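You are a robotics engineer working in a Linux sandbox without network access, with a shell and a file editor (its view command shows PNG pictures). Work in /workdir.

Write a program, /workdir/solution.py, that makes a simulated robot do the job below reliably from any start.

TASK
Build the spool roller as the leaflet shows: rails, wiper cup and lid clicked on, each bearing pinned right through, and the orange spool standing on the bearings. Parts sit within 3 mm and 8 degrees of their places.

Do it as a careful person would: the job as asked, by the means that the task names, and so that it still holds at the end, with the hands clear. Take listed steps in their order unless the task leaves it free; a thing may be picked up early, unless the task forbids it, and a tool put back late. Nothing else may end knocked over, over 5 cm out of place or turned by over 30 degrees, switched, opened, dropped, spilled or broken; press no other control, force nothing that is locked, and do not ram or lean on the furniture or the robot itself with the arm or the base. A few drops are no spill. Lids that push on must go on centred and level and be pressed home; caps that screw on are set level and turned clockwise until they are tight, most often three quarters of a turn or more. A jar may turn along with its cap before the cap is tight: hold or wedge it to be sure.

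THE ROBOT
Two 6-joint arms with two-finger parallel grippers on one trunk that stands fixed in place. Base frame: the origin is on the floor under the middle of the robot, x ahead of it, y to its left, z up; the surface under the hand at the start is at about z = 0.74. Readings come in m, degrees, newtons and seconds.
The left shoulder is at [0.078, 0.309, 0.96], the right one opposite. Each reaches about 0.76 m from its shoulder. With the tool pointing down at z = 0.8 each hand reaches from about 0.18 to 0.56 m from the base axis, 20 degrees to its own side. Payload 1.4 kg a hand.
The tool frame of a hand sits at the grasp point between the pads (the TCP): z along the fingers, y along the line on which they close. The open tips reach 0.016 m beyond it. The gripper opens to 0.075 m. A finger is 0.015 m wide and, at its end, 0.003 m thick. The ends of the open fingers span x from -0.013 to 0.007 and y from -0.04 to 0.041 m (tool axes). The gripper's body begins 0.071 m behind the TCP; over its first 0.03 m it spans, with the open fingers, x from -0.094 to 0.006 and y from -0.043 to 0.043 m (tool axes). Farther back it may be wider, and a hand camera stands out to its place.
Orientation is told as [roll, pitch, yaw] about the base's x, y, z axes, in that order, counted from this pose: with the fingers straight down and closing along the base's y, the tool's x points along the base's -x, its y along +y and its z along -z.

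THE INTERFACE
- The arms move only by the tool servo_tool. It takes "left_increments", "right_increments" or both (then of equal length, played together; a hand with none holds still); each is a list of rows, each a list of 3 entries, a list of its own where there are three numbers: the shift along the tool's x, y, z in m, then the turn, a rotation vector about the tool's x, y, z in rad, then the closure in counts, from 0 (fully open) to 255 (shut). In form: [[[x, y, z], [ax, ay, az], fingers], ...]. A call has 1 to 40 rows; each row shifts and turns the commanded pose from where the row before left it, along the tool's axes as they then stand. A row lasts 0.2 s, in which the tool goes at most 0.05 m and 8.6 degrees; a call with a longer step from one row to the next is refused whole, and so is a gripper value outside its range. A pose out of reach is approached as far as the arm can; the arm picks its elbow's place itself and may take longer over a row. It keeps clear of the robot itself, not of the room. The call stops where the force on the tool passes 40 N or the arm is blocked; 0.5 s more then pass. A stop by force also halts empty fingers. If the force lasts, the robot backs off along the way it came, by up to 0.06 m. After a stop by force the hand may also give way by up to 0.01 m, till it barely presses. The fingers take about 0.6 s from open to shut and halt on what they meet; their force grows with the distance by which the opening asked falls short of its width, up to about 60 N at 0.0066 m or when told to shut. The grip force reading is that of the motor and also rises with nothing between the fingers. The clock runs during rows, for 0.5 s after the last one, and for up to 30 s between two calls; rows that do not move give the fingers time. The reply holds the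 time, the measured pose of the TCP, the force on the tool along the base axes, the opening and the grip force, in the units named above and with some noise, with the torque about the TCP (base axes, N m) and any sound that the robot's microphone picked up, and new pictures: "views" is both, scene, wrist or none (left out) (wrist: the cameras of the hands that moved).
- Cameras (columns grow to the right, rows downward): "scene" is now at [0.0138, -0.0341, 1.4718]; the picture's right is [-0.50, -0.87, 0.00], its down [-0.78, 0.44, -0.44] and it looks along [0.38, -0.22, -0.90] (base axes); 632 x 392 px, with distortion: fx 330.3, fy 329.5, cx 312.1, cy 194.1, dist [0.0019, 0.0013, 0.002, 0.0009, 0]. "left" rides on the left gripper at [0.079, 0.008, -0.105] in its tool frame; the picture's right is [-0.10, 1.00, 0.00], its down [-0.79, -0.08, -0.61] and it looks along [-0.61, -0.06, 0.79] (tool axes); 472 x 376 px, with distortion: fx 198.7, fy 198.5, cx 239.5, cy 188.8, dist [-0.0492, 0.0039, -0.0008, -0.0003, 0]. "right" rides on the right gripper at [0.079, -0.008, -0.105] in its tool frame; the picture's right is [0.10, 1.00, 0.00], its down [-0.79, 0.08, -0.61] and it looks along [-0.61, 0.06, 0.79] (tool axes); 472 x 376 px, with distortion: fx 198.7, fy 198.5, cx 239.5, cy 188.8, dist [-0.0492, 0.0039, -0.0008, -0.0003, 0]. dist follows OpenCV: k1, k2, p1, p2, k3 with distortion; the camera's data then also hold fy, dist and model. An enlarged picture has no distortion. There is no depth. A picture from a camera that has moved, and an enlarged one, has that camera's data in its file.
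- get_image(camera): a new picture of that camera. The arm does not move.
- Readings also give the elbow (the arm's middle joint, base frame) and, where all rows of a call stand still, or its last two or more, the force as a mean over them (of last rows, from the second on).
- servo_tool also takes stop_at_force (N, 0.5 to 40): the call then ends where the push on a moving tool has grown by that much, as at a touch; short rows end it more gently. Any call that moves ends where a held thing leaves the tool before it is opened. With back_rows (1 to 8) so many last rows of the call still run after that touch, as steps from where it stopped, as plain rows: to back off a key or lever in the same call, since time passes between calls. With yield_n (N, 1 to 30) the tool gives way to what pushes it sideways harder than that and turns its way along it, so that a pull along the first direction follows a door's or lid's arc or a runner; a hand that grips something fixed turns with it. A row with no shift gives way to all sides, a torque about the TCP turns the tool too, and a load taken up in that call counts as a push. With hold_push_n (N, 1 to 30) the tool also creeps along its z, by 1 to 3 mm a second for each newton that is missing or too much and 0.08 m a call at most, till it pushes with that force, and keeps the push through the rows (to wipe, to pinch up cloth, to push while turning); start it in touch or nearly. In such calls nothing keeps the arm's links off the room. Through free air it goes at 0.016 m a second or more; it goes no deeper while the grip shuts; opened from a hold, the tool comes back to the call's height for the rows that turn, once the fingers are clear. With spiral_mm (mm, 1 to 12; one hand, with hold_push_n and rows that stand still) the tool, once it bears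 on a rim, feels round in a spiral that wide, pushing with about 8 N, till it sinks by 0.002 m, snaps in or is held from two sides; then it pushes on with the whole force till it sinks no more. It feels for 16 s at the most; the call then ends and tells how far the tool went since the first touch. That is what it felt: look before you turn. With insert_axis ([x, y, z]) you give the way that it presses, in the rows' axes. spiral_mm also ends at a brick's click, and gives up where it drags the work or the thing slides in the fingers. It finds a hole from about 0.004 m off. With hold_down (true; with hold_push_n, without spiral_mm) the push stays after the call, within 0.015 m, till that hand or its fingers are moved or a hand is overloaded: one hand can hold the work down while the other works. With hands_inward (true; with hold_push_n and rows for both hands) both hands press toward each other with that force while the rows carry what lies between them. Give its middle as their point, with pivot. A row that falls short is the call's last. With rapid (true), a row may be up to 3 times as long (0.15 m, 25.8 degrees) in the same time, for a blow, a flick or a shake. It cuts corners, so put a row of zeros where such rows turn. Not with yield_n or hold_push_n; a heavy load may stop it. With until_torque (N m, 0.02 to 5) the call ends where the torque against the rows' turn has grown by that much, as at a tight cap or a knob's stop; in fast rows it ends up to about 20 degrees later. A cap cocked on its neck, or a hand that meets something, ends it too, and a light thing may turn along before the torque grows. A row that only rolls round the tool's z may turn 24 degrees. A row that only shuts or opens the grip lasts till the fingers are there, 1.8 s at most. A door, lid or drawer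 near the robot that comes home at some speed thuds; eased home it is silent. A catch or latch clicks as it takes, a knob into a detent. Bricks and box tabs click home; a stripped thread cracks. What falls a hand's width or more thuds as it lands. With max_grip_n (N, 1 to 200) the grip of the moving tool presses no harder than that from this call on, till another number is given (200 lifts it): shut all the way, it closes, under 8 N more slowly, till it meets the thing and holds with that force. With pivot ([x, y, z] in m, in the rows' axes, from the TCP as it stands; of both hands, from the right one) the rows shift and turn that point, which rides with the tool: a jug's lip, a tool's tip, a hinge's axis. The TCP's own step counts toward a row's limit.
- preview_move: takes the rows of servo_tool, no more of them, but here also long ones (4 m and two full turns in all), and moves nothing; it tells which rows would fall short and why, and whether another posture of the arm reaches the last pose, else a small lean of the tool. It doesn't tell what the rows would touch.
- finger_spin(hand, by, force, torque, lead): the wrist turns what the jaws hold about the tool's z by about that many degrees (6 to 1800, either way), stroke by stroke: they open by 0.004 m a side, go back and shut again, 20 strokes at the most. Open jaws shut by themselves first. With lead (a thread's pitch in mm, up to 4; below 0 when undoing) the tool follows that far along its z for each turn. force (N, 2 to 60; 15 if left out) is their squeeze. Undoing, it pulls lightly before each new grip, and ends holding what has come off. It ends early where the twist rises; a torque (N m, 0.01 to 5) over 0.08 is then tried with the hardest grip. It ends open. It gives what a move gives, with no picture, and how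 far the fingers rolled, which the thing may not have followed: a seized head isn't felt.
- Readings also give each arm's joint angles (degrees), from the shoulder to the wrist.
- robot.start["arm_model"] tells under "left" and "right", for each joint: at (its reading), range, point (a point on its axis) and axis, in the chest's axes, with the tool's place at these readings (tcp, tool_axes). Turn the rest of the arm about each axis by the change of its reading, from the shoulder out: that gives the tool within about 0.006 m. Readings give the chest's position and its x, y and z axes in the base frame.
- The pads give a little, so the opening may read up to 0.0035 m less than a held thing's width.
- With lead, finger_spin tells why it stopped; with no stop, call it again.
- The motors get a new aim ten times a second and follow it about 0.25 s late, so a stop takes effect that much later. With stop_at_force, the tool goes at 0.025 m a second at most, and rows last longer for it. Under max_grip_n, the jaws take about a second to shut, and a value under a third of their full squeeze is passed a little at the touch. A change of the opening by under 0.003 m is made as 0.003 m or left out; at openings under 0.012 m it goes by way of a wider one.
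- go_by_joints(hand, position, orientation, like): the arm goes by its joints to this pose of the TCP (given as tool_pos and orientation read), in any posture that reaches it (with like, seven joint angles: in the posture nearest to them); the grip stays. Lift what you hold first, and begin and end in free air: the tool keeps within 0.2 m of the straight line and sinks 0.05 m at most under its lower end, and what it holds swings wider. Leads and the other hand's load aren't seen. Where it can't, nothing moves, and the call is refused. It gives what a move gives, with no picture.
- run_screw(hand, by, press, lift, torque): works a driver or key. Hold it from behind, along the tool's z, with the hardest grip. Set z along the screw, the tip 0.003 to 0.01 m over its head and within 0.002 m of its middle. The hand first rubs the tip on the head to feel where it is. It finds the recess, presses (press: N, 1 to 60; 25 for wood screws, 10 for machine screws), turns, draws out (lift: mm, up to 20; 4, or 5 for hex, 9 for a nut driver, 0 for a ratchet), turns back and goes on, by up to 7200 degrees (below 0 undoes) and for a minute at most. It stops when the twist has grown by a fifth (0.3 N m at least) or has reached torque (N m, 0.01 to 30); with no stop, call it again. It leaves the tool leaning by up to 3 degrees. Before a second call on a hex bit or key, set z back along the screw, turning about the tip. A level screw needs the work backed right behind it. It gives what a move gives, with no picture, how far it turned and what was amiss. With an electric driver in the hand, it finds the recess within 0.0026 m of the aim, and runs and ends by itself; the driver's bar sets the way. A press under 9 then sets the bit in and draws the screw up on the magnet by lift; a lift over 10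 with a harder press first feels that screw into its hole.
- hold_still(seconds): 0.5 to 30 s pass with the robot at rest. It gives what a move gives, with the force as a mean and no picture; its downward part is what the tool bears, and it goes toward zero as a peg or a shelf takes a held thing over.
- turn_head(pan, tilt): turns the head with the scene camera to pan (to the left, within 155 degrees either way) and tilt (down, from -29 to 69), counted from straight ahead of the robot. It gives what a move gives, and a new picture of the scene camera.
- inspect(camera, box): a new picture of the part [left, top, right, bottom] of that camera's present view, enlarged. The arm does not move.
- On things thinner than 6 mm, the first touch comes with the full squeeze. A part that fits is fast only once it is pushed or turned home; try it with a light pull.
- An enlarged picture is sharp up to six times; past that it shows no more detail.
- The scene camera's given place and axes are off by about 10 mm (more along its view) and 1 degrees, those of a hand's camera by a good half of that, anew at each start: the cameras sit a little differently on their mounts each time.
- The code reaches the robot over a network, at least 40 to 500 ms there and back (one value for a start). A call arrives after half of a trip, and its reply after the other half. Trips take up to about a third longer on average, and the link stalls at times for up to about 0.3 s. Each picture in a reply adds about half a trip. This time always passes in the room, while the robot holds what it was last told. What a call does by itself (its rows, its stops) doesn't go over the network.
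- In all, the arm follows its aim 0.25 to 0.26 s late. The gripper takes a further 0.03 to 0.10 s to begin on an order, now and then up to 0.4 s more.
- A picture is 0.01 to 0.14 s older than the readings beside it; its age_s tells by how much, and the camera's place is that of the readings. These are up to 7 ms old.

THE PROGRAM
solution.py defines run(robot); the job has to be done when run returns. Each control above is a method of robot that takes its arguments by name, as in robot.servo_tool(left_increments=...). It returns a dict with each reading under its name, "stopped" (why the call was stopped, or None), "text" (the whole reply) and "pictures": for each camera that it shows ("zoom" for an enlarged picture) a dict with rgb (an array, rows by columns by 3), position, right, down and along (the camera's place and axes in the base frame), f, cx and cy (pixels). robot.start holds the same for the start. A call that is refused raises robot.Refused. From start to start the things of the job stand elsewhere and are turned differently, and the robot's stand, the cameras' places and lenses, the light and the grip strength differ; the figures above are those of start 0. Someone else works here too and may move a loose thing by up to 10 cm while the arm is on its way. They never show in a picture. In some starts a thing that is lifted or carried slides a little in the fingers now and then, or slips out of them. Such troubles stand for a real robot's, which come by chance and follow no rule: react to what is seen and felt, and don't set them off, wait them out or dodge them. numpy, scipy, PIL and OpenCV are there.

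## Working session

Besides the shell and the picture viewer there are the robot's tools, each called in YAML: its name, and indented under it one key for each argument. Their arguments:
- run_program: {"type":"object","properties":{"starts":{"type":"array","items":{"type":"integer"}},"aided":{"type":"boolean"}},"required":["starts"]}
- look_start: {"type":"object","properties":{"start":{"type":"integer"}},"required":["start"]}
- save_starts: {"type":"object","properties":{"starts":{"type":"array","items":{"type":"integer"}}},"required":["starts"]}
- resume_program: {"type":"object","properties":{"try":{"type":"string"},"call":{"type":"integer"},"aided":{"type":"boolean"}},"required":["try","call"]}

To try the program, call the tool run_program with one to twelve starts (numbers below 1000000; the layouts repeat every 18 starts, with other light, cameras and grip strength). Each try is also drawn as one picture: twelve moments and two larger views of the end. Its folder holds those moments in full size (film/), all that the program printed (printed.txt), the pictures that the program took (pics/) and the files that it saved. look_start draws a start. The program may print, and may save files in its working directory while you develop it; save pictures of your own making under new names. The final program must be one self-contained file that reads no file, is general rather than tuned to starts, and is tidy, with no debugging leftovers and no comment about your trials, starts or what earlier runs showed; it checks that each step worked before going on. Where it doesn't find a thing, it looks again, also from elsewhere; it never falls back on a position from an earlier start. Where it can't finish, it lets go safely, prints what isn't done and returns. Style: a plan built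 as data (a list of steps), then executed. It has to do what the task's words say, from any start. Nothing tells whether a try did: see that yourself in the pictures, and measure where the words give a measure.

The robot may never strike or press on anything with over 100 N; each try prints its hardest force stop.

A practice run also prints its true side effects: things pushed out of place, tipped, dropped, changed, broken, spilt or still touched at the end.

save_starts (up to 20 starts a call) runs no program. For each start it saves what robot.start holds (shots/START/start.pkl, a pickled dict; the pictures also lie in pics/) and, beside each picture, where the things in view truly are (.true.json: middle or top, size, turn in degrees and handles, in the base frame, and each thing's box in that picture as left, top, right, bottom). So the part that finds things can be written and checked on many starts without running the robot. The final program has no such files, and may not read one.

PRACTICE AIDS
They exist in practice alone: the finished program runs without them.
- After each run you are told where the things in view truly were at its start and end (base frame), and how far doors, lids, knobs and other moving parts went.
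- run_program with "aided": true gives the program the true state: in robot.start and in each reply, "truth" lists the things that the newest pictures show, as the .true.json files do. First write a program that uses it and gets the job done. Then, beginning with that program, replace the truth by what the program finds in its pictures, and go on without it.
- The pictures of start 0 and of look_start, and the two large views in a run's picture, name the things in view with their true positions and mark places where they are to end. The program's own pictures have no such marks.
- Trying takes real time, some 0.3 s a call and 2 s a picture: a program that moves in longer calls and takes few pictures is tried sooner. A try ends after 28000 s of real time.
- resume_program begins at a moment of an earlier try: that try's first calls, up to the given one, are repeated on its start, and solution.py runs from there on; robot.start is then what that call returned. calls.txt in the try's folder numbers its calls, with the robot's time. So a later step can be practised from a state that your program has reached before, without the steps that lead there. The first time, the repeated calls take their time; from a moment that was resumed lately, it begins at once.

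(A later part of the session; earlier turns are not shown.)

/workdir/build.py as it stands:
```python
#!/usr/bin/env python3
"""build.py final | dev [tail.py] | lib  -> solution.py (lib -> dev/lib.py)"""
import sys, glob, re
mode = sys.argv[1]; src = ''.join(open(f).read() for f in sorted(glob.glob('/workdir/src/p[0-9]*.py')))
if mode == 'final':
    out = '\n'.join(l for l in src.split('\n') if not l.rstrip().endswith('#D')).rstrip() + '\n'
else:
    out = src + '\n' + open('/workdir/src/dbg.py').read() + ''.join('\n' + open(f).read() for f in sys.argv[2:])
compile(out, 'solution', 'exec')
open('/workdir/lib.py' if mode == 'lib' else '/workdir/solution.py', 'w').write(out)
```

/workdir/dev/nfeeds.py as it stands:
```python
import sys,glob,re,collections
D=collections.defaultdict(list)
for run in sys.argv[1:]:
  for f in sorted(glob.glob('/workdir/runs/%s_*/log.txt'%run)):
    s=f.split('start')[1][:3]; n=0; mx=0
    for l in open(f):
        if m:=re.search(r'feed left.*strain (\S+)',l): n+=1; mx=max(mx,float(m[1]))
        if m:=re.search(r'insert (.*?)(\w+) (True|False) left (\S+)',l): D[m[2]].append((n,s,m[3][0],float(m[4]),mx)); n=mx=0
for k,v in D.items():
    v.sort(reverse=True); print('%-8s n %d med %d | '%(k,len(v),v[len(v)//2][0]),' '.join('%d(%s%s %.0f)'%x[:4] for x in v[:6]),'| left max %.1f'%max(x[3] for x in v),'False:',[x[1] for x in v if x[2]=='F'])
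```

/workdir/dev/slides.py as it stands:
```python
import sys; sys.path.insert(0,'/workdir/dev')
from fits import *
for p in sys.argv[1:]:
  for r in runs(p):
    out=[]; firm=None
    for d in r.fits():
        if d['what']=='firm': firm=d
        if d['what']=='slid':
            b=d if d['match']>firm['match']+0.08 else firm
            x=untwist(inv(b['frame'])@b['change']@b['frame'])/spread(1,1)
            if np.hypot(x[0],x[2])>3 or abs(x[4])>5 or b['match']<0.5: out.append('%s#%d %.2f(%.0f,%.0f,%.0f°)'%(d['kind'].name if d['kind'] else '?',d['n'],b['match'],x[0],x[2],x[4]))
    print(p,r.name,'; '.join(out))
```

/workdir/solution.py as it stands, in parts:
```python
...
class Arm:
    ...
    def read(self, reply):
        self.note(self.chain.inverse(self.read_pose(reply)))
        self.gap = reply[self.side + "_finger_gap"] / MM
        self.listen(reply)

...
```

```bash
cd /workdir && cat src/p3_arm.py
```

```text
# ---------------------------------------------------------------- arms

STIFFNESS = np.array([80, 80, 80, 10, 10, 10.0])                  # N m per radian of each joint
FRICTION = np.radians([0.28, 0.25, 0.13, 0.15, 0.25, 0.25])        # how far each joint trails its aim
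PLAY = np.radians(0.13)                                            # slack in the first joint's gear
SAG = np.array([0, -0.02, 0.03, -0.05, 0, 0])                      # flex per metre of lever
ERROR_SIZES = np.r_[[0.04] * 6, [0.015] * 3, [0.012] * 2, spread(1.2, 0.5)]
FINGERS_DOWN = turn(EY, 180)
REAL_JOINTS = [0, 1, 3, 4, 5, 6]
WIDE_OPEN = 75
STRIDE = 2.5                                                       # mm that a part is fed in at a time
MOST_STRAIN = 12                                                   # mm that it may stay behind its aim
HARDEST_PUSH = 32                                                  # newtons


def dragged(drag, step):
    """Where joints stand within their friction, from -1 to 1, after a step."""
    return drag + (np.sign(step) - drag) * (1 - np.exp(-(step / np.radians(0.4)) ** 2))


def likeliest_opening(way, blocked):
    """The mm across a way at which an opening most likely lies, given the places where a part did not enter."""
    spots = np.vstack([circle((0, 0, 0), way, radius, 12) for radius in (0, 0.6, 1.2, 1.8, 2.4)])
    apart = ((spots[:, None] - np.reshape(blocked, (-1, 3))) ** 2).sum(2)
    return spots[(np.log(1 - 0.5 * np.exp(-apart / 1.3)).sum(1) - (spots ** 2).sum(1) / 2).argmax()]


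class Chain:
    """An arm's nominal kinematics, with the joints counted alike for both arms."""

    def __init__(self, model, chest):
        axes, points = (np.array(model[key])[REAL_JOINTS] for key in ("axis", "point"))
        mirror = np.sign(axes[0, 2])
        self.signs, self.zero = np.array([mirror, 1, 1, 1, mirror, mirror]), np.array([0, 0, 0, 0, 90, 0])
        self.low, self.high = np.sort(np.radians(self.signs * (np.array(model["range"])[REAL_JOINTS].T - self.zero)), 0)
        self.origin = np.array(chest) + np.r_[points[0, :2], points[1, 2]]
        wrist = points[4] + axes[4] * ((points[3] - points[4]) @ axes[4])
        links = np.diff([np.r_[points[0, :2], points[1, 2]], *points[1:4], wrist], axis=0)
        self.lengths = np.linalg.norm(links, axis=1)
        self.bend = np.radians(model["at"][1] + model["at"][3] - angle(links[2], EZ))
        self.tip = np.array(model["tool_axes"]) @ (model["tcp"] - wrist)

    def reading(self, q):
        return np.insert(np.degrees(q) * self.signs + self.zero, 2, 0).tolist()

    def frames(self, q):
        """The tool's pose, and a point on and the direction of each joint's axis."""
        q = np.moveaxis(np.asarray(q), -1, 0)[..., None]
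        out, side = np.cos(q[0]) * EX + np.sin(q[0]) * EY, np.cos(q[0]) * EY - np.sin(q[0]) * EX
        points = [self.origin + 0 * out]
        for length, pitch in zip(self.lengths, (np.pi / 2, q[1], q[1] + q[2] - self.bend, q[1] + q[2] + q[3])):
            points.append(points[-1] + length * (np.sin(pitch) * out + np.cos(pitch) * EZ))
        R = spin(q[0] * EZ) @ spin(pitch * EY) @ spin(q[4] * EX)
        axes = [EZ + 0 * out, side, side, side, R[..., 0], R[..., 2]]
        R = R @ spin(q[5] * EZ)
        return pose(R, points[-1] + R @ self.tip), np.stack(points + points[-1:], -2), np.stack(axes, -2)

    def forward(self, q):
        return self.frames(q)[0]

    def levers(self, q, point=None):
        """How the tool's centre, or another point of it, moves with each joint."""
        T, points, axes = self.frames(q)
        return np.cross(axes, (T[..., :3, 3] if point is None else point)[..., None, :] - points)

    def inverse(self, T):
        """The joints for poses of the tool; not a number where the arm is too short."""
        wrist = T[..., :3, 3] - T[..., :3, :3] @ self.tip - self.origin
        heading = np.arctan2(wrist[..., 1], wrist[..., 0])
        R = spin(-heading[..., None] * EZ) @ T[..., :3, :3]
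        pitch = np.arctan2(R[..., 0, 2], R[..., 2, 2]) % (2 * np.pi)
        offset, upper, fore, hand = self.lengths
        out = np.hypot(wrist[..., 0], wrist[..., 1]) - offset - hand * np.sin(pitch)
        up = wrist[..., 2] - hand * np.cos(pitch)
        cosine = (out ** 2 + up ** 2 - upper ** 2 - fore ** 2) / (2 * upper * fore)
        elbow = np.arccos(np.where(np.abs(cosine) < 0.985, cosine, np.nan))
        shoulder = np.arctan2(out, up) - np.arctan2(fore * np.sin(elbow), upper + fore * np.cos(elbow))
        return np.stack([heading, shoulder, elbow + self.bend, pitch - shoulder - elbow - self.bend,
                         -np.arcsin(R[..., 1, 2].clip(-1, 1)), np.arctan2(R[..., 1, 0], R[..., 1, 1])], -1)

    def room(self, q):
        """Degrees left to the nearest joint limit."""
        return np.nan_to_num(np.degrees(np.minimum(q - self.low, self.high - q).min(-1)), nan=-90)


class Arm:
    """One arm with its camera. Poses are the true ones, in the frame that the mat gives."""

    def __init__(self, robot, side):
        self.robot, self.side, self.picture = robot, side, robot.start["pictures"][side]
        self.chain = Chain(robot.start["arm_model"][side], robot.start["chest position"])
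        self.q = self.aim = self.motors = self.chain.inverse(self.read_pose(robot.start))
        self.given_mount = inv(self.read_pose(robot.start)) @ camera_pose(self.picture)
        self.mount, self.cast = self.given_mount, None
        self.errors, self.local, self.sightings = np.zeros(len(ERROR_SIZES)), np.eye(4), []
        self.drag = np.zeros(6)
        self.bias = np.zeros(6)         # how far each joint rests from its aim, friction aside
        self.burden = 0                 # the weight in newtons of what the hand holds
        self.closure, self.gap, self.squeeze, self.in_step = 0, WIDE_OPEN, 200, False
        self.clicks = 0                 # how many more snaps than pops it has heard

    # ---- where the arm is

    def read_pose(self, reply):
        R = Rotation.from_euler("xyz", reply[self.side + "_orientation"], degrees=True).as_matrix()
        return pose(R, reply[self.side + "_tool_pos"]) @ FINGERS_DOWN

    def note(self, motors):
        q = np.r_[np.clip(self.q[0], motors[0] - PLAY, motors[0] + PLAY), motors[1:]]
        self.drag, self.q, self.motors = dragged(self.drag, q - self.q), q, motors

    def listen(self, reply):
        heard = str(reply.get("heard"))
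        self.clicks += heard.count("snap") - heard.count("pop")

    def read(self, reply):
        self.note(self.chain.inverse(self.read_pose(reply)))
        self.gap = reply[self.side + "_finger_gap"] / MM
        self.listen(reply)
        log_reply(self, reply)  #D

    def flex(self, q, errors):
        return errors[:6] + (SAG + np.r_[0, errors[6:9], 0, 0]) * self.chain.levers(q)[..., 2]

    def model(self, q, errors):
        return moved(self.chain.forward(q + self.flex(q, errors)), np.r_[errors[9:11], 0]) @ twist(errors[11:])

    def pose_at(self, q):
        return self.model(q, self.errors) @ self.local

    @property
    def pose(self):
        return self.pose_at(self.q)

    def miss(self, T, point):
        """The mm by which a point that rides with the tool is off the place that it has at the pose T."""
        return (apply(self.pose @ inv(T), point) - point) / MM

    def joints_for(self, T):
        true = self.chain.inverse(moved(T @ inv(twist(self.errors[11:]) @ self.local), -np.r_[self.errors[9:11], 0]))
        safe = np.nan_to_num(true)
        return true - self.flex(safe - self.flex(safe, self.errors), self.errors)

    def strain(self, offsets):
        """The mm by which offsets of the joints would shift the tool."""
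        return np.linalg.norm(offsets @ self.chain.levers(self.q)) / MM

    def lean_into(self, q, force, point=None):
        """How far the joints' aims must lie beyond them for the tool to press with a force."""
        return self.chain.levers(np.nan_to_num(q), point) @ force / STIFFNESS

    def lag(self, q, drag):
        """How far the joints stay behind their aims for their friction and the hand's burden."""
        return FRICTION * drag + self.lean_into(q, self.burden * EZ)

    def learn(self, seen):
        """Takes in a sighting of the tool's true pose and fits the arm's errors to all sightings."""
        self.sightings.append((self.q, seen))
        joints, poses = map(np.array, zip(*self.sightings[-40:]))
        for _ in range(3):
            trials = self.errors + 1e-5 * np.eye(len(self.errors) + 1, len(self.errors), -1)
            misses = np.array([untwist(inv(self.model(joints, e)) @ poses) for e in trials]) / spread(0.8, 0.2)
            miss, J = misses[0].ravel(), (misses[1:] - misses[0]).reshape(len(self.errors), -1).T / 1e-5
            weights = 1 / np.sqrt(1 + (miss / 3) ** 2)
            self.errors = self.errors - np.linalg.solve(J.T * weights @ J + np.diag(ERROR_SIZES ** -2),
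                                                        J.T * weights @ miss + self.errors / ERROR_SIZES ** 2)
        self.local = inv(self.model(self.q, self.errors)) @ seen

    # ---- looking

    def look(self, point, zoom):
        direction = apply(inv(self.pose @ self.mount), point)
        reply = self.robot.inspect(camera=self.side, box=picture_box(self.picture, direction, zoom))
        view = View(reply["pictures"]["zoom"], self.cast)
        self.cast = view.cast
        self.listen(reply)
        self.note(self.chain.inverse(view.T @ inv(self.given_mount)))
        view.T = self.pose @ self.mount
        keep_view(view, self, reply)  #D
        return view

    def take_bearings(self, view, origin, landmarks):
        """Corrects the view and the arm's pose by the mat's lines. While the arm is little known,
        landmarks tell which of the mat's cells is which."""
        unknown = len(self.sightings) < 3
        T = locate_on_mat(view, origin, (15 if unknown else 5) * MM)
        if T is None:
            return
        if unknown:
            points, tangents = visible_edges(view, landmarks, [self.hand()])
            if len(points) < 100:
                return
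            view.T, steps = T, CELL * np.array([(x, y, 0) for x, y in product(range(-2, 3), repeat=2)])
            support = edge_support(view, points - steps[:, None], tangents, 2)
            log("   cell", steps[support.argmax()], np.sort(support)[-3:])  #D
            T = moved(T, steps[support.argmax()])
        view.T = T
        self.learn(T @ inv(self.mount))
        log("   learn", self.side, "local", untwist(self.local) / spread(1, 1))  #D

    def correct(self, view, change):
        """Takes it that things which seem to have changed so in the view have not, but the hand has."""
        view.T = inv(change) @ view.T
        self.local = self.local @ inv(self.pose) @ inv(change) @ self.pose

    def hand(self, whole=False):
        return hand_shape(round(self.gap), whole), self.pose

    def find_fingers(self):
        """Measures where the camera sits, from the outline of the open fingers."""
        view = self.look(apply(self.pose, -8 * MM * EZ), 2.2)
        frame = pose(view.T[:3, :3], self.pose[:3, 3])
        found = fit(view, [(finger_outline(self.gap), self.pose)], [], frame, spread((4, 4, 7), 0.3), seeds=8)
        if found.match > 0.6:
            self.mount = inv(found.change @ self.pose) @ view.T
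        return found.match > 0.6

    # ---- moving

    def play(self, aims, pace=1.0, **options):
        """Leads the joints' aims through a list of postures; tells whether all of it was played."""
        if np.isnan(aims).any():
            return False
        rows, last = [], self.chain.forward(self.aim)
        for aim in aims:
            aim = np.clip(aim, self.chain.low + 0.01, self.chain.high - 0.01)
            way = np.linspace(self.aim, aim, 9)
            steps = untwist(inv(self.chain.forward(way[:-1])) @ self.chain.forward(way[1:])) / spread(30, 6.5)
            count = int(8 * np.linalg.norm(steps.reshape(-1, 3), axis=1).max() / pace) + 1
            for T in self.chain.forward(np.linspace(self.aim, aim, count + 1)[1:]):
                step = untwist(inv(last) @ T).tolist()
                rows.append([step[:3], step[3:], self.closure])
                last = T
            self.aim = aim
        for first in range(0, len(rows), 40):
            reply = self.robot.servo_tool(**{self.side + "_increments": rows[first:first + 40]}, **options)
            self.read(reply)
            if reply["stopped"] or " short" in reply["text"]:
                self.aim, self.bias, self.in_step = self.q, np.zeros(6), False
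                return False
        return True

    def get_in_step(self):
        """After a stop the robot's own aim is only roughly known: in free air, gives it a new one."""
        if self.in_step:
            return
        aim = np.clip(self.q, self.chain.low + 0.03, self.chain.high - 0.03)
        T = self.chain.forward(aim) @ inv(FINGERS_DOWN)
        with suppress(self.robot.Refused):
            self.read(self.robot.go_by_joints(
                hand=self.side, position=T[:3, 3].tolist(), like=self.chain.reading(aim),
                orientation=Rotation.from_matrix(T[:3, :3]).as_euler("xyz", degrees=True).tolist()))
            self.aim, self.bias, self.in_step = aim, np.zeros(6), True

    def aims_along(self, way):
        """Aims that carry the joints through the postures in spite of their lag."""
        aims, q, drag = [], self.q, self.drag
        for goal in way:
            drag = dragged(drag, goal - q)
            self.bias = self.bias * np.exp(-self.strain(goal - q) / 120)
            aims.append(goal + self.bias + self.lag(goal, drag))
            q = goal
        return aims

    def is_free(self):
        """Learns by how much the joints stay behind their aims; tells whether that is as little as in free air."""
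        behind = self.aim - self.q - self.lag(self.q, self.drag)
        free = self.strain(behind) < MOST_STRAIN
        self.bias = behind * free
        DBG['strains'].append(self.strain(behind))  #D
        if not free: log("   held up", behind @ self.chain.levers(self.q) / MM)  #D
        return free

    def follow(self, way, pace=1.0):
        """Goes through postures in free air; tells whether nothing held the arm up."""
        return self.play(self.aims_along(way), pace) and self.is_free()

    def move(self, T, pace=1.0):
        """Moves the tool along a straight line."""
        start = self.pose
        x = untwist(inv(start) @ T)
        count = int(max(np.linalg.norm(x[:3]) / (12 * MM), np.linalg.norm(x[3:]) / 0.08)) + 1
        way = self.joints_for(start @ twist(np.linspace(0, 1, count + 1)[1:, None] * x))
        if self.chain.room(way).min() < -1.5:
            raise Trouble("a straight move leaves the arm's reach")
        return self.follow(way, pace)

    def aim_shifted(self, offset):
        return self.aim + np.diff(self.joints_for(moved(self.pose, [0 * offset, offset])), axis=0)[0]

    def nudge(self, offset):
        aim = self.aim_shifted(0.7 * offset)
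        heading = np.sign(aim[0] - self.aim[0]) * min(1, abs(aim[0] - self.aim[0]) / np.radians(0.06))
        aim[0] += 0.7 * (PLAY * heading - abs(heading) * (self.motors[0] - self.q[0]))
        return self.play([aim]) and self.is_free()

    def settle(self, T, point, tolerance, tries):
        """Moves to a pose and corrects until a point there is within the tolerance (mm along x, y, z).
        Tells whether the way was free."""
        free = is_near(self.pose, T, 2.5, 0.8) or self.move(T)
        for _ in range(tries):
            miss = self.miss(T, point)
            log("   settle", miss)  #D
            if not free or np.linalg.norm(miss / tolerance) < 1:
                break
            free = self.nudge(-miss * MM)
        return free

    def feed(self, T, point, way, rim, goal, slack, twisting):
        """Feeds a held part along a way towards the pose T, in short steps that each steer it back onto
        the line. Where it sticks it is wiggled, and then drawn back and tried anew, a little to one side
        if it has not entered, which it does at rim mm from T. Tells whether it has come to goal mm from T,
        or sticks within slack of that."""
        ring = circle((0, 0, 0), way, 1, 5)
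        fading = np.minimum(1, np.arange(8, 0, -1) / 4)[:, None]
        line, blocked, stalls, steered, tries = T, [], 0, 0, 0
        for k in range(70):
            miss = self.miss(line, point)
            left, strain = -miss @ way, self.strain(self.aim - self.q - self.bias - self.lag(self.q, 0))
            outside = left > rim - 1.2
            log("   feed left %.1f" % left, self.miss(T, point) + left * way, "strain %.1f" % strain, "stalls", stalls, "rot", untwist(self.pose @ inv(T))[3:] * 57.3)  #D
            if left < goal + (slack + 0.5 * tries) * (stalls > 1):
                return True
            if outside and stalls:
                blocked.append(self.miss(T, point) + left * way)
            if strain > MOST_STRAIN or stalls > (2 if outside else 6):
                rim, stalls, steered, tries = max(rim, left + 0.3), 0, 0, tries + 1
                line = moved(T, likeliest_opening(way, blocked) * MM) if outside else line
                if tries > 5 or not self.move(moved(line, -way * (left + 3.5) * MM)):
                    break
                continue
            astray = left > rim + 1.2 and np.linalg.norm(miss + left * way) > 0.8 and steered < 4
            step = 1.2 if outside and stalls else min(STRIDE, left - goal + 1.5)
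            if astray or stalls and strain > 0.6 * MOST_STRAIN:
                step = 0.3
            here, ahead = self.joints_for(moved(line, -np.outer((left, left - step), way) * MM))
            aims = [self.aim + 0.6 * (here - self.q) + ahead - here]
            if stalls:
                wiggle = ring[(np.arange(8) + k) % 5] * fading
                poses = moved(self.chain.forward(aims[0]), wiggle * min(4, 1.5 + stalls) * MM)
                aims = [*self.chain.inverse(poses @ turn(EZ, twisting * wiggle @ ring[0])), *aims]
            if not self.play(aims):
                break
            reached = -self.miss(T, point) @ way
            stalls = stalls + 1 if reached < rim + 1.2 and left - reached < (0.8 if stalls else 0.4 * step) else 0
            steered += astray
        return -self.miss(T, point) @ way < goal + slack + 1.3

    def press(self, T, force, point, steps=1):
        """Aims at a pose, and beyond it so that a point there presses with a force."""
        q = self.joints_for(T)
        goal = self.aims_along([q])[0] + self.lean_into(q, force, point)
        return self.play(np.linspace(self.aim, goal, steps + 1)[1:])

    def click(self, T, point, way, clicks):
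        """Presses harder and harder until it has heard so many clicks, and eases off; tells whether it has."""
        for force in range(5, HARDEST_PUSH + 1, 3):
            if self.clicks >= clicks or not self.press(T, way * force, point, 2):
                break
            log("   press", force, self.miss(T, point), DBG["last"][self.side + "_ft_force"])  #D
        self.press(T, 0 * way, point, 4)
        return self.clicks >= clicks

    def set_fingers(self, gap, squeeze=200, offset=0 * EZ):
        """Brings the fingers to a gap in mm (0 shuts them), with at most the squeeze in newtons,
        while the hand shifts by the offset."""
        self.closure = round(255 * (1 - min(gap, WIDE_OPEN) / WIDE_OPEN))
        options = {"max_grip_n": squeeze} if squeeze != self.squeeze else {}
        self.squeeze = squeeze
        self.play([self.aim_shifted(offset) if offset.any() else self.aim] * 2, **options)
```

```bash
cd /workdir && cat src/p4_parts.py src/p5_survey.py
```

```text
# ---------------------------------------------------------------- parts, grips and seats

@dataclass
class Grip:
    hold: np.ndarray        # the part's pose in the tool's frame
    width: float            # mm
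    cost: float = 0.0
    for_fitting: bool = True


def grip(anchor, closing, approach, pad, width, **more):
    """The grip that puts a point of the part (mm) between the pads at pad (the tool's x and z, mm)."""
    R = np.c_[np.cross(closing, approach), closing, approach]
    return Grip(shift(pad[0], 0, pad[1]) @ inv(pose(R, np.array(anchor) * MM)), width, **more)


def from_above(lean):
    return spin(-np.radians(lean) * EY) @ -EZ


def all_round(anchor, closing, pad, width, step=15):
    """Grips from every side, for taking a part out of a tight spot or turning it over."""
    return [grip(anchor, closing, spin(np.radians(a) * closing) @ np.cross(closing, EX), pad, width,
                 cost=1.0, for_fitting=False) for a in range(0, 360, step)]


@dataclass
class Rest:
    """A way for a part to lie on the bench."""
    turned: np.ndarray
    yaws: range
    lift: float = 0         # mm that a holder keeps it off the table
    holder: Shape = None
    steady: bool = True     # whether the part may be set down like this
    lit_above: float = -1   # mm over the table from where it shows its colour


@dataclass(eq=False)
class Kind:
    name: str
    colour: str
    shape: Shape
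    symmetries: np.ndarray
    rests: list
    grips: list
    squeeze: float = 200
    weight: float = 0       # newtons, if that is enough to matter
    mirrors: bool = False   # it reflects its surroundings, so that its outline between the fingers can't be trusted
    wobble: float = 0.4     # degrees by which it may lean where it rests
    rights: float = 20      # degrees of lean from which it surely falls back onto its face
    rolls: tuple = (0,)     # degrees by which the fingers may meet it askew, and set it straight as they shut

    def __post_init__(self):
        self.grips = [g for g in self.grips if hand_shape(round(g.width) + 16, True).distance(
            apply(g.hold, self.shape.skin)) > 6 * MM]

    @property
    def centre(self):
        return (self.shape.skin.min(0) + self.shape.skin.max(0)) / 2

    @property
    def size(self):
        return np.ptp(self.shape.skin, axis=0).max()

    def resting(self, rest, lean=0):
        """The part's pose when it rests over the origin of the table's plane."""
        T = turn(EY, lean) @ rest.turned @ pose(p=-self.centre)
        return moved(T, (rest.lift * MM - apply(T, self.shape.skin)[:, 2].min()) * EZ)


UPRIGHT, ON_EDGE, LYING, UPSIDE_DOWN = np.eye(4), turn(EX, 90), turn(EY, 90), turn(EX, 180)
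ANY_WAY, HALF_ROUND, ALL_ROUND = range(1), range(0, 180, 10), range(0, 360, 10)
ROUND = turn(EZ, np.arange(0, 360, 5))
ROUND_BOTH_WAYS = np.concatenate([ROUND, UPSIDE_DOWN @ ROUND])
LEANS = range(0, 50, 5)
CUP_RESTS = [Rest(UPRIGHT, ANY_WAY), Rest(LYING, ALL_ROUND), Rest(UPSIDE_DOWN, ANY_WAY, steady=False)]

BASE = Kind("base", "pale", base_shape(), UPRIGHT[None], [Rest(UPRIGHT, ALL_ROUND)], [])
RAIL = Kind(
    "rail", "blue", rail_shape(), turn(EZ, [0, 180]),
    [Rest(UPRIGHT, HALF_ROUND), Rest(ON_EDGE, ALL_ROUND), Rest(LYING, ALL_ROUND),
     Rest(UPSIDE_DOWN, HALF_ROUND, steady=False)],
    [*(grip((x, 0, 20), EY, from_above(a), (-2, 6), 20.5, cost=abs(x) / 20) for a in LEANS for x in (0, -12)),
     *(g for x in (-40, 0, 40) for g in all_round((x, 0, 18), EY, (-2, 7), 20.5)),
     *(g for closing in (EZ, -EZ) for g in all_round((25, 0, 17.75), closing, (-1, 10), 35.5))],
    rolls=(0, -7, 7, -14, 14))
BEARING = Kind(
    "bearing", "pale", bearing_shape(), ROUND_BOTH_WAYS,
    [Rest(ON_EDGE, HALF_ROUND, 3, Shape().box((-32, 32), (-14, 14), (0, 12)), lit_above=27),
     Rest(LYING, HALF_ROUND, lit_above=24), Rest(UPRIGHT, ANY_WAY)],
    [grip((0, 0, 0), EZ, EX, (1.5, 14.5), 9),
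     *(grip((0, 0, 0), EY, from_above(a), (x, 14), 30, cost=1.0, for_fitting=False)
       for a, x in ((45, 3.5), (55, 3.5), (35, 3.5), (-35, -4.5)))],
    mirrors=True, wobble=2.5, rights=7)
PIN = Kind(
    "pin", "pale", pin_shape(), ROUND,
    [Rest(ON_EDGE, ALL_ROUND, 11, Shape().box((-24, 24), (-17, 14), (0, 4)).box((-8, 8), (-11, -6), (0, 19))),
     Rest(turn(EY, 99), ALL_ROUND), Rest(UPRIGHT, ANY_WAY, steady=False)],
    [*(grip((0, 0, -8.5), EY, from_above(90 + a), (-0.5, 10.5), 16, cost=abs(a - 15) / 20)
       for a in (5, 10, 12, 15, 20)),
     *all_round((0, 0, -5), EY, (0, 11.5), 16), *all_round((0, 0, 9), EY, (0, 11.5), 9.6, 30)],
    rights=40)
CUP = Kind("cup", "green", cup_shape(), ROUND, CUP_RESTS,
           [*(grip((0, 0, 13), EY, from_above(a), (0, 8), 29.5) for a in LEANS),
            *all_round((0, 0, 13), EY, (0, 8), 29.5)])
PLUG = Kind("plug", "yellow", plug_shape(), ROUND_BOTH_WAYS, [Rest(UPRIGHT, ANY_WAY), Rest(LYING, HALF_ROUND)],
            [*(grip((0, 0, 7), EY, from_above(a), (1, 11), 18.9) for a in LEANS),
             *all_round((0, 0, 0), EY, (0, 12), 18.9)], squeeze=12)
LID = Kind("lid", "green", lid_shape(), ROUND, CUP_RESTS,
           [*(grip((0, 0, 12), EY, from_above(a), (0, 8), 29.5) for a in LEANS),
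            *all_round((0, 0, 10), EY, (0, 10), 29.5)])
SPOOL = Kind(
    "spool", "orange", spool_shape(), ROUND_BOTH_WAYS,
    [Rest(ON_EDGE, HALF_ROUND, 6, Shape().box((-53, 53), (-28, 28), (0, 26))), Rest(ON_EDGE, HALF_ROUND, steady=False)],
    [grip((0, 0, 0), EZ, EX, (-3, 50), 44)], weight=2.5)
KINDS = [BASE, RAIL, SPOOL, CUP, LID, PLUG, PIN, BEARING]  #D


@dataclass(eq=False)
class Part:
    kind: Kind
    pose: np.ndarray

    @property
    def body(self):
        return self.kind.shape, self.pose

    @property
    def middle(self):
        return apply(self.pose, self.kind.centre)


@dataclass(eq=False)
class Seat:
    """A step of the plan: where a part belongs, in the base plate's frame, and how it gets there."""
    name: str
    kind: Kind
    pose: np.ndarray
    way_in: np.ndarray
    travel: float           # mm from the first touch to the seat
    let_go: float = 0       # mm short of the seat where the fingers may leave it
    slack: float = 1.2      # mm more that they may leave it short if it sticks
    clicks: bool = False    # it is pressed until it snaps
    pinched: bool = False   # it is started by hand, and then pinched home between the fingertips
    play: float = 2.5       # mm that a picture may show it off the seat
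    lead: float = 0         # mm of the travel that come before the tight fit
    keyed: bool = False     # a square socket underneath has to meet a square peg

    @property
    def symmetries(self):
        return turn(EZ, range(0, 360, 90)) if self.keyed else self.kind.symmetries

    @property
    def side(self):
        return np.sign(self.pose[1, 3])

    def stand_off(self, frame):
        """The way from the seat to where the part waits while the hand looks."""
        return (12 * EZ - frame[:3, :3] @ self.way_in * (self.travel + 8)) * MM


DECK, RAIL_WIDTH, PIN_HEAD = 11.7, 20.5, 12
AXLE = DECK + 27
SIDES = {"left": 1, "right": -1}
CORNERS = [(f"{end} {side}", x, y) for side, y in SIDES.items() for end, x in (("far", 65), ("near", -19))]

PLAN = [
    *(Seat(f"{side} rail", RAIL, shift(23, 20.5 * y, DECK), -EZ, 9, clicks=True) for side, y in SIDES.items()),
    *(Seat(f"{name} bearing", BEARING, shift(x, 20.5 * y, AXLE - 0.7) @ ON_EDGE, -EZ, 24.2, let_go=15, play=4)
      for name, x, y in CORNERS),
    *(Seat(f"{name} pin", PIN, shift(x, 30.75 * y, AXLE) @ turn(EX, 90 * y), -y * EY, 23,
           let_go=9, pinched=True, play=1.5) for name, x, y in CORNERS),
    Seat("wiper cup", CUP, shift(-71, 0, DECK), -EZ, 9, clicks=True, keyed=True),
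    Seat("felt plug", PLUG, shift(-71, 0, DECK + 25), -EZ, 17, let_go=4, slack=5, play=6),
    Seat("wiper lid", LID, shift(-71, 0, DECK + 22), -EZ, 16, clicks=True, lead=10),
    Seat("spool", SPOOL, shift(23, 0, AXLE + 72.6) @ ON_EDGE, -EZ, 15, slack=6, play=2),
]


# ---------------------------------------------------------------- finding the parts

def largest_patch(mask):
    labels, count = ndimage.label(mask)
    return labels == np.bincount(labels[mask], minlength=2).argmax() if count else mask


def mat_bounds(view):
    """The mat's least and greatest x and y."""
    patch = largest_patch(ndimage.binary_opening(view.mat, iterations=int(view.f / 300) + 1))
    if patch.sum() < 500:
        raise Trouble("the mat is not in view")
    points = view.ground(np.argwhere(patch)[:, ::-1])[:, :2]
    return np.percentile(points, (0.5, 99.5), axis=0)


def bench_view(robot, pan):
    """The head camera's whole picture, and a sharp one of the mat, pieced together from enlarged ones."""
    whole = robot.turn_head(pan=pan, tilt=55)["pictures"]["scene"]
    overview = View(whole)
    xs, ys = (mat_bounds(overview) + [(-0.07, -0.1), (0.01, 0.17)]).T
    corners = overview.pixels(np.array(list(product(xs, ys, (TABLE, TABLE + 0.06)))))
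    low, high = corners.min(0).clip(0), np.minimum(corners.max(0), overview.size)
    zoom = min(6, 1250 / overview.f)
    tile = overview.size / zoom
    size, centre = tuple(((high - low) * zoom).astype(int)), (overview.centre - low) * zoom
    rgb = np.zeros(size[::-1] + (3,), np.uint8)
    counts = np.ceil((high - low) / (tile - 8)).astype(int)
    for corner in product(*map(np.linspace, low - 4, high + 4 - tile, counts)):
        corner = np.clip(corner, 0, overview.size - tile)
        piece = robot.inspect(camera="scene", box=[*corner.tolist(), *(corner + tile).tolist()])["pictures"]["zoom"]
        (left, top), (right, bottom) = corner.astype(int), (corner + tile).astype(int)
        gain = whole["rgb"][top:bottom, left:right].mean((0, 1)) / piece["rgb"].mean((0, 1))
        scale = overview.f * zoom / piece["f"]
        placing = np.c_[scale * np.eye(2), centre - scale * np.array([piece["cx"], piece["cy"]])]
        cv2.warpAffine((piece["rgb"] * gain).clip(0, 255).astype(np.uint8), placing, size, rgb,
                       cv2.INTER_LINEAR, cv2.BORDER_TRANSPARENT)
    return overview, View(dict(whole, rgb=rgb, f=overview.f * zoom, cx=centre[0], cy=centre[1]), overview.cast)


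def find_leaflet(view, bounds):
    guess = pose(p=(bounds[1, 0], bounds[:, 1].mean(), TABLE))
    shape = leaflet_shape()
    fits = [fit(view, [(shape, T)], [], T, spread((20, 30, 0.1), (0.1, 0.1, 6)))
            for T in (guess @ shift(y=y) for y in (-120, -40, 40, 120))]
    best = int(np.argmax([f.match for f in fits]))
    log("  leaflet", [round(f.match, 2) for f in fits])  #D
    return shape, fits[best].change @ guess @ shift(y=(-120, -40, 40, 120)[best])


def filled(view, hulls, corner, size):
    """The pixels that convex hulls cover in a window of the view."""
    mask = np.zeros(tuple(size)[::-1], np.uint8)
    for hull in hulls:
        pixels = (view.pixels(hull) - corner).clip(-5000, 5000)
        cv2.fillConvexPoly(mask, cv2.convexHull(np.round(4 * pixels).astype(np.int32)), 1, shift=2)
    return mask


def silhouette(view, bodies):
    return filled(view, [apply(T, hull) for shape, T in bodies for hull in shape.hulls], (0, 0), view.size)


def stamp(view, mask, kind, T, lit_above):
    """How well a kind's silhouette fits the mask near a pose, and the pose where it fits best."""
    middle = apply(T, kind.centre)
    scale = view.f / np.linalg.norm(middle - view.eye)
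    hulls = [points[points[:, 2] > TABLE + lit_above * MM] for points in (apply(T, h) for h in kind.shape.hulls)]
    outline = view.pixels(np.vstack(hulls))
    corner = np.floor(outline.min(0) - 4 * MM * scale).astype(int)
    size = np.ceil(outline.max(0) + 4 * MM * scale).astype(int) - corner
    reach = int(0.4 * kind.size * scale)
    window = cv2.warpAffine(mask, np.c_[np.eye(2), reach - corner], tuple((size + 2 * reach).tolist()))
    scores = cv2.matchTemplate(window, filled(view, hulls, corner, size), cv2.TM_CCOEFF_NORMED)
    _, score, _, where = cv2.minMaxLoc(scores)
    return score, moved(T, view.ground(view.pixels(middle) + where - reach, middle[2] - TABLE) - middle)


def fit_part(view, kind, T, others, frame, doubt):
    """Fits a part near the pose T; a fit that does not lie on the part's colour is no match."""
    found = fit(view, [(kind.shape, T)], others, frame, doubt)
    T = found.change @ T
    points = apply(T, kind.shape.skin)
    points = points[view.shows(points)]
    for shape, place in [(kind.shape, T), *others]:
        points = points[~shape.hides(apply(inv(place), points), apply(inv(place), view.eye), -0.15 * MM)]
    if not len(points):
        return replace(found, match=0.0)
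    pixels, mask = view.pixels(points), view.masks["grey" if kind.colour == "pale" else kind.colour]
    share = sample(mask.astype(np.float32), 0.75 * pixels + 0.25 * pixels.mean(0)).mean()
    log("   colour %.2f" % share)  #D
    return found if share > 0.3 else replace(found, match=0.0)


def explained(view, body):
    """The share of the picture's edges within a body's silhouette that are the body's own."""
    near = np.zeros(view.size[::-1], np.uint8)
    near[tuple(np.round(view.pixels(visible_edges(view, [body], [], 1)[0])).astype(int).T[::-1])] = 1
    inside = cv2.erode(silhouette(view, [body]), np.ones((3, 3))) > 0
    strength = (np.sqrt(view.tensor(1)[inside][:, ::2].sum(1)) - 0.12).clip(0, 0.3)
    return (strength @ cv2.dilate(near, np.ones((4, 4)))[inside] + 1) / (strength.sum() + 1)


@dataclass
class Find:
    score: float
    part: Part
    holders: list


def examine(view, masks, kind, pixel, others):
    """The ways in which the patch around a pixel could be a part of the given kind."""
    finds = []
    for rest in kind.rests:
        resting = kind.resting(rest)
        foot = view.ground(pixel, apply(resting, kind.centre)[2]) * (1, 1, 0) + TABLE * EZ
        score, T = max((stamp(view, masks[kind.colour], kind, moved(turn(EZ, yaw) @ resting, foot), rest.lit_above)
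                        for yaw in rest.yaws), key=lambda found: found[0])
        holders = [(rest.holder, T @ inv(resting))] if rest.holder else []
        around = silhouette(view, holders) > silhouette(view, [(kind.shape, T)])
        if score > 0.4 and masks["dark"][around].sum() >= 0.25 * around.sum():
            finds.append(Find(score - 0.15 * (not rest.steady), Part(kind, T), holders))
            if holders:
                break
    finds = [find for find in finds if find.score > max(f.score for f in finds) - 0.2]
    for find in finds:
        found = fit(view, [find.part.body], others + find.holders, pose(p=find.part.middle),
                    spread((2.5, 2.5, 0.2), (0.2, 0.2, 6)), seeds=2)
        find.part.pose = found.change @ find.part.pose
        log("    ", kind.name, find.part.middle / MM, "stamp %.2f match %.2f expl %.2f" % (find.score, found.match, explained(view, find.part.body) if found.count >= 20 else 0))  #D
        find.holders = [(shape, found.change @ T) for shape, T in find.holders]
        find.score = (find.score + 2 * found.match + explained(view, find.part.body)) / 4 if found.count >= 20 else 0
    return finds


def find_parts(view, wanted, known, bounds, ruled_out):
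    """Finds as many as it can of the wanted kinds within the bounds, apart from the known bodies and
    from the points that are ruled out."""
    wanted, known, masks, finds = list(wanted), list(known), dict(view.masks), []
    scale = view.f / (view.eye[2] - TABLE) / 1.3
    brush = cv2.getStructuringElement(cv2.MORPH_ELLIPSE, (2 * round(1.3 * MM * scale) + 1,) * 2)
    for group in ([BASE], [RAIL], [SPOOL], [CUP, LID], [PLUG], [PIN, BEARING]):
        colour = group[0].colour
        while any(kind in wanted for kind in group):
            free = masks[colour] > cv2.dilate(silhouette(view, known), brush)
            masks[colour] = cv2.morphologyEx(free.astype(np.uint8), cv2.MORPH_OPEN, brush)
            _, _, sizes, pixels = cv2.connectedComponentsWithStats(masks[colour])
            readings = []
            for area, pixel in zip(sizes[1:, 4], pixels[1:]):
                point = view.ground(pixel, 10 * MM)
                breadth = np.sqrt(area) * np.linalg.norm(point - view.eye) / view.f
                if ((bounds[0] < point[:2]) & (point[:2] < bounds[1])).all():
                    options = [find for kind in group if kind in wanted and 0.2 < breadth / kind.size < 1.6
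                               for find in examine(view, masks, kind, pixel, known)]
                    readings += sorted(options, key=lambda find: -find.score)[:1]
            before = len(finds)
            for find in sorted(readings, key=lambda find: -find.score):
                taken = ruled_out + [other.part.middle for other in finds]
                apart = all(np.linalg.norm(find.part.middle - point) > 14 * MM for point in taken)
                if find.score > 0.55 and find.part.kind in wanted and apart:
                    wanted.remove(find.part.kind)
                    known.append(find.part.body)
                    finds.append(find)
            if len(finds) == before:
                break
    return finds
```

```bash
cd /workdir && python3 build.py dev && python3 -c "import ast;ast.parse(open('solution.py').read())" && cat dev/scan.sh
```

```text
#!/bin/bash
cd /workdir; grep -E "TROUBLE|press again|held up|heard.*(pop|thud)|blocked| short|left the tool" runs/$1_*/log.txt | sed "s/runs\/$1_start//; s/\/log.txt//" | cut -c1-130
python3 dev/nfeeds.py $1; python3 dev/slides.py $1 | awk 'NF>2'
grep -E "set down" runs/$1_*/log.txt | sed 's/runs\///; s/\/log.txt//' | awk '{gsub(/[\[\]]/," "); if ($NF>2.5 || $NF<-3) print}'
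grep -E "seated\? spool" runs/$1_*/log.txt | sed 's/.*match//' | tr '\n' ' '
```

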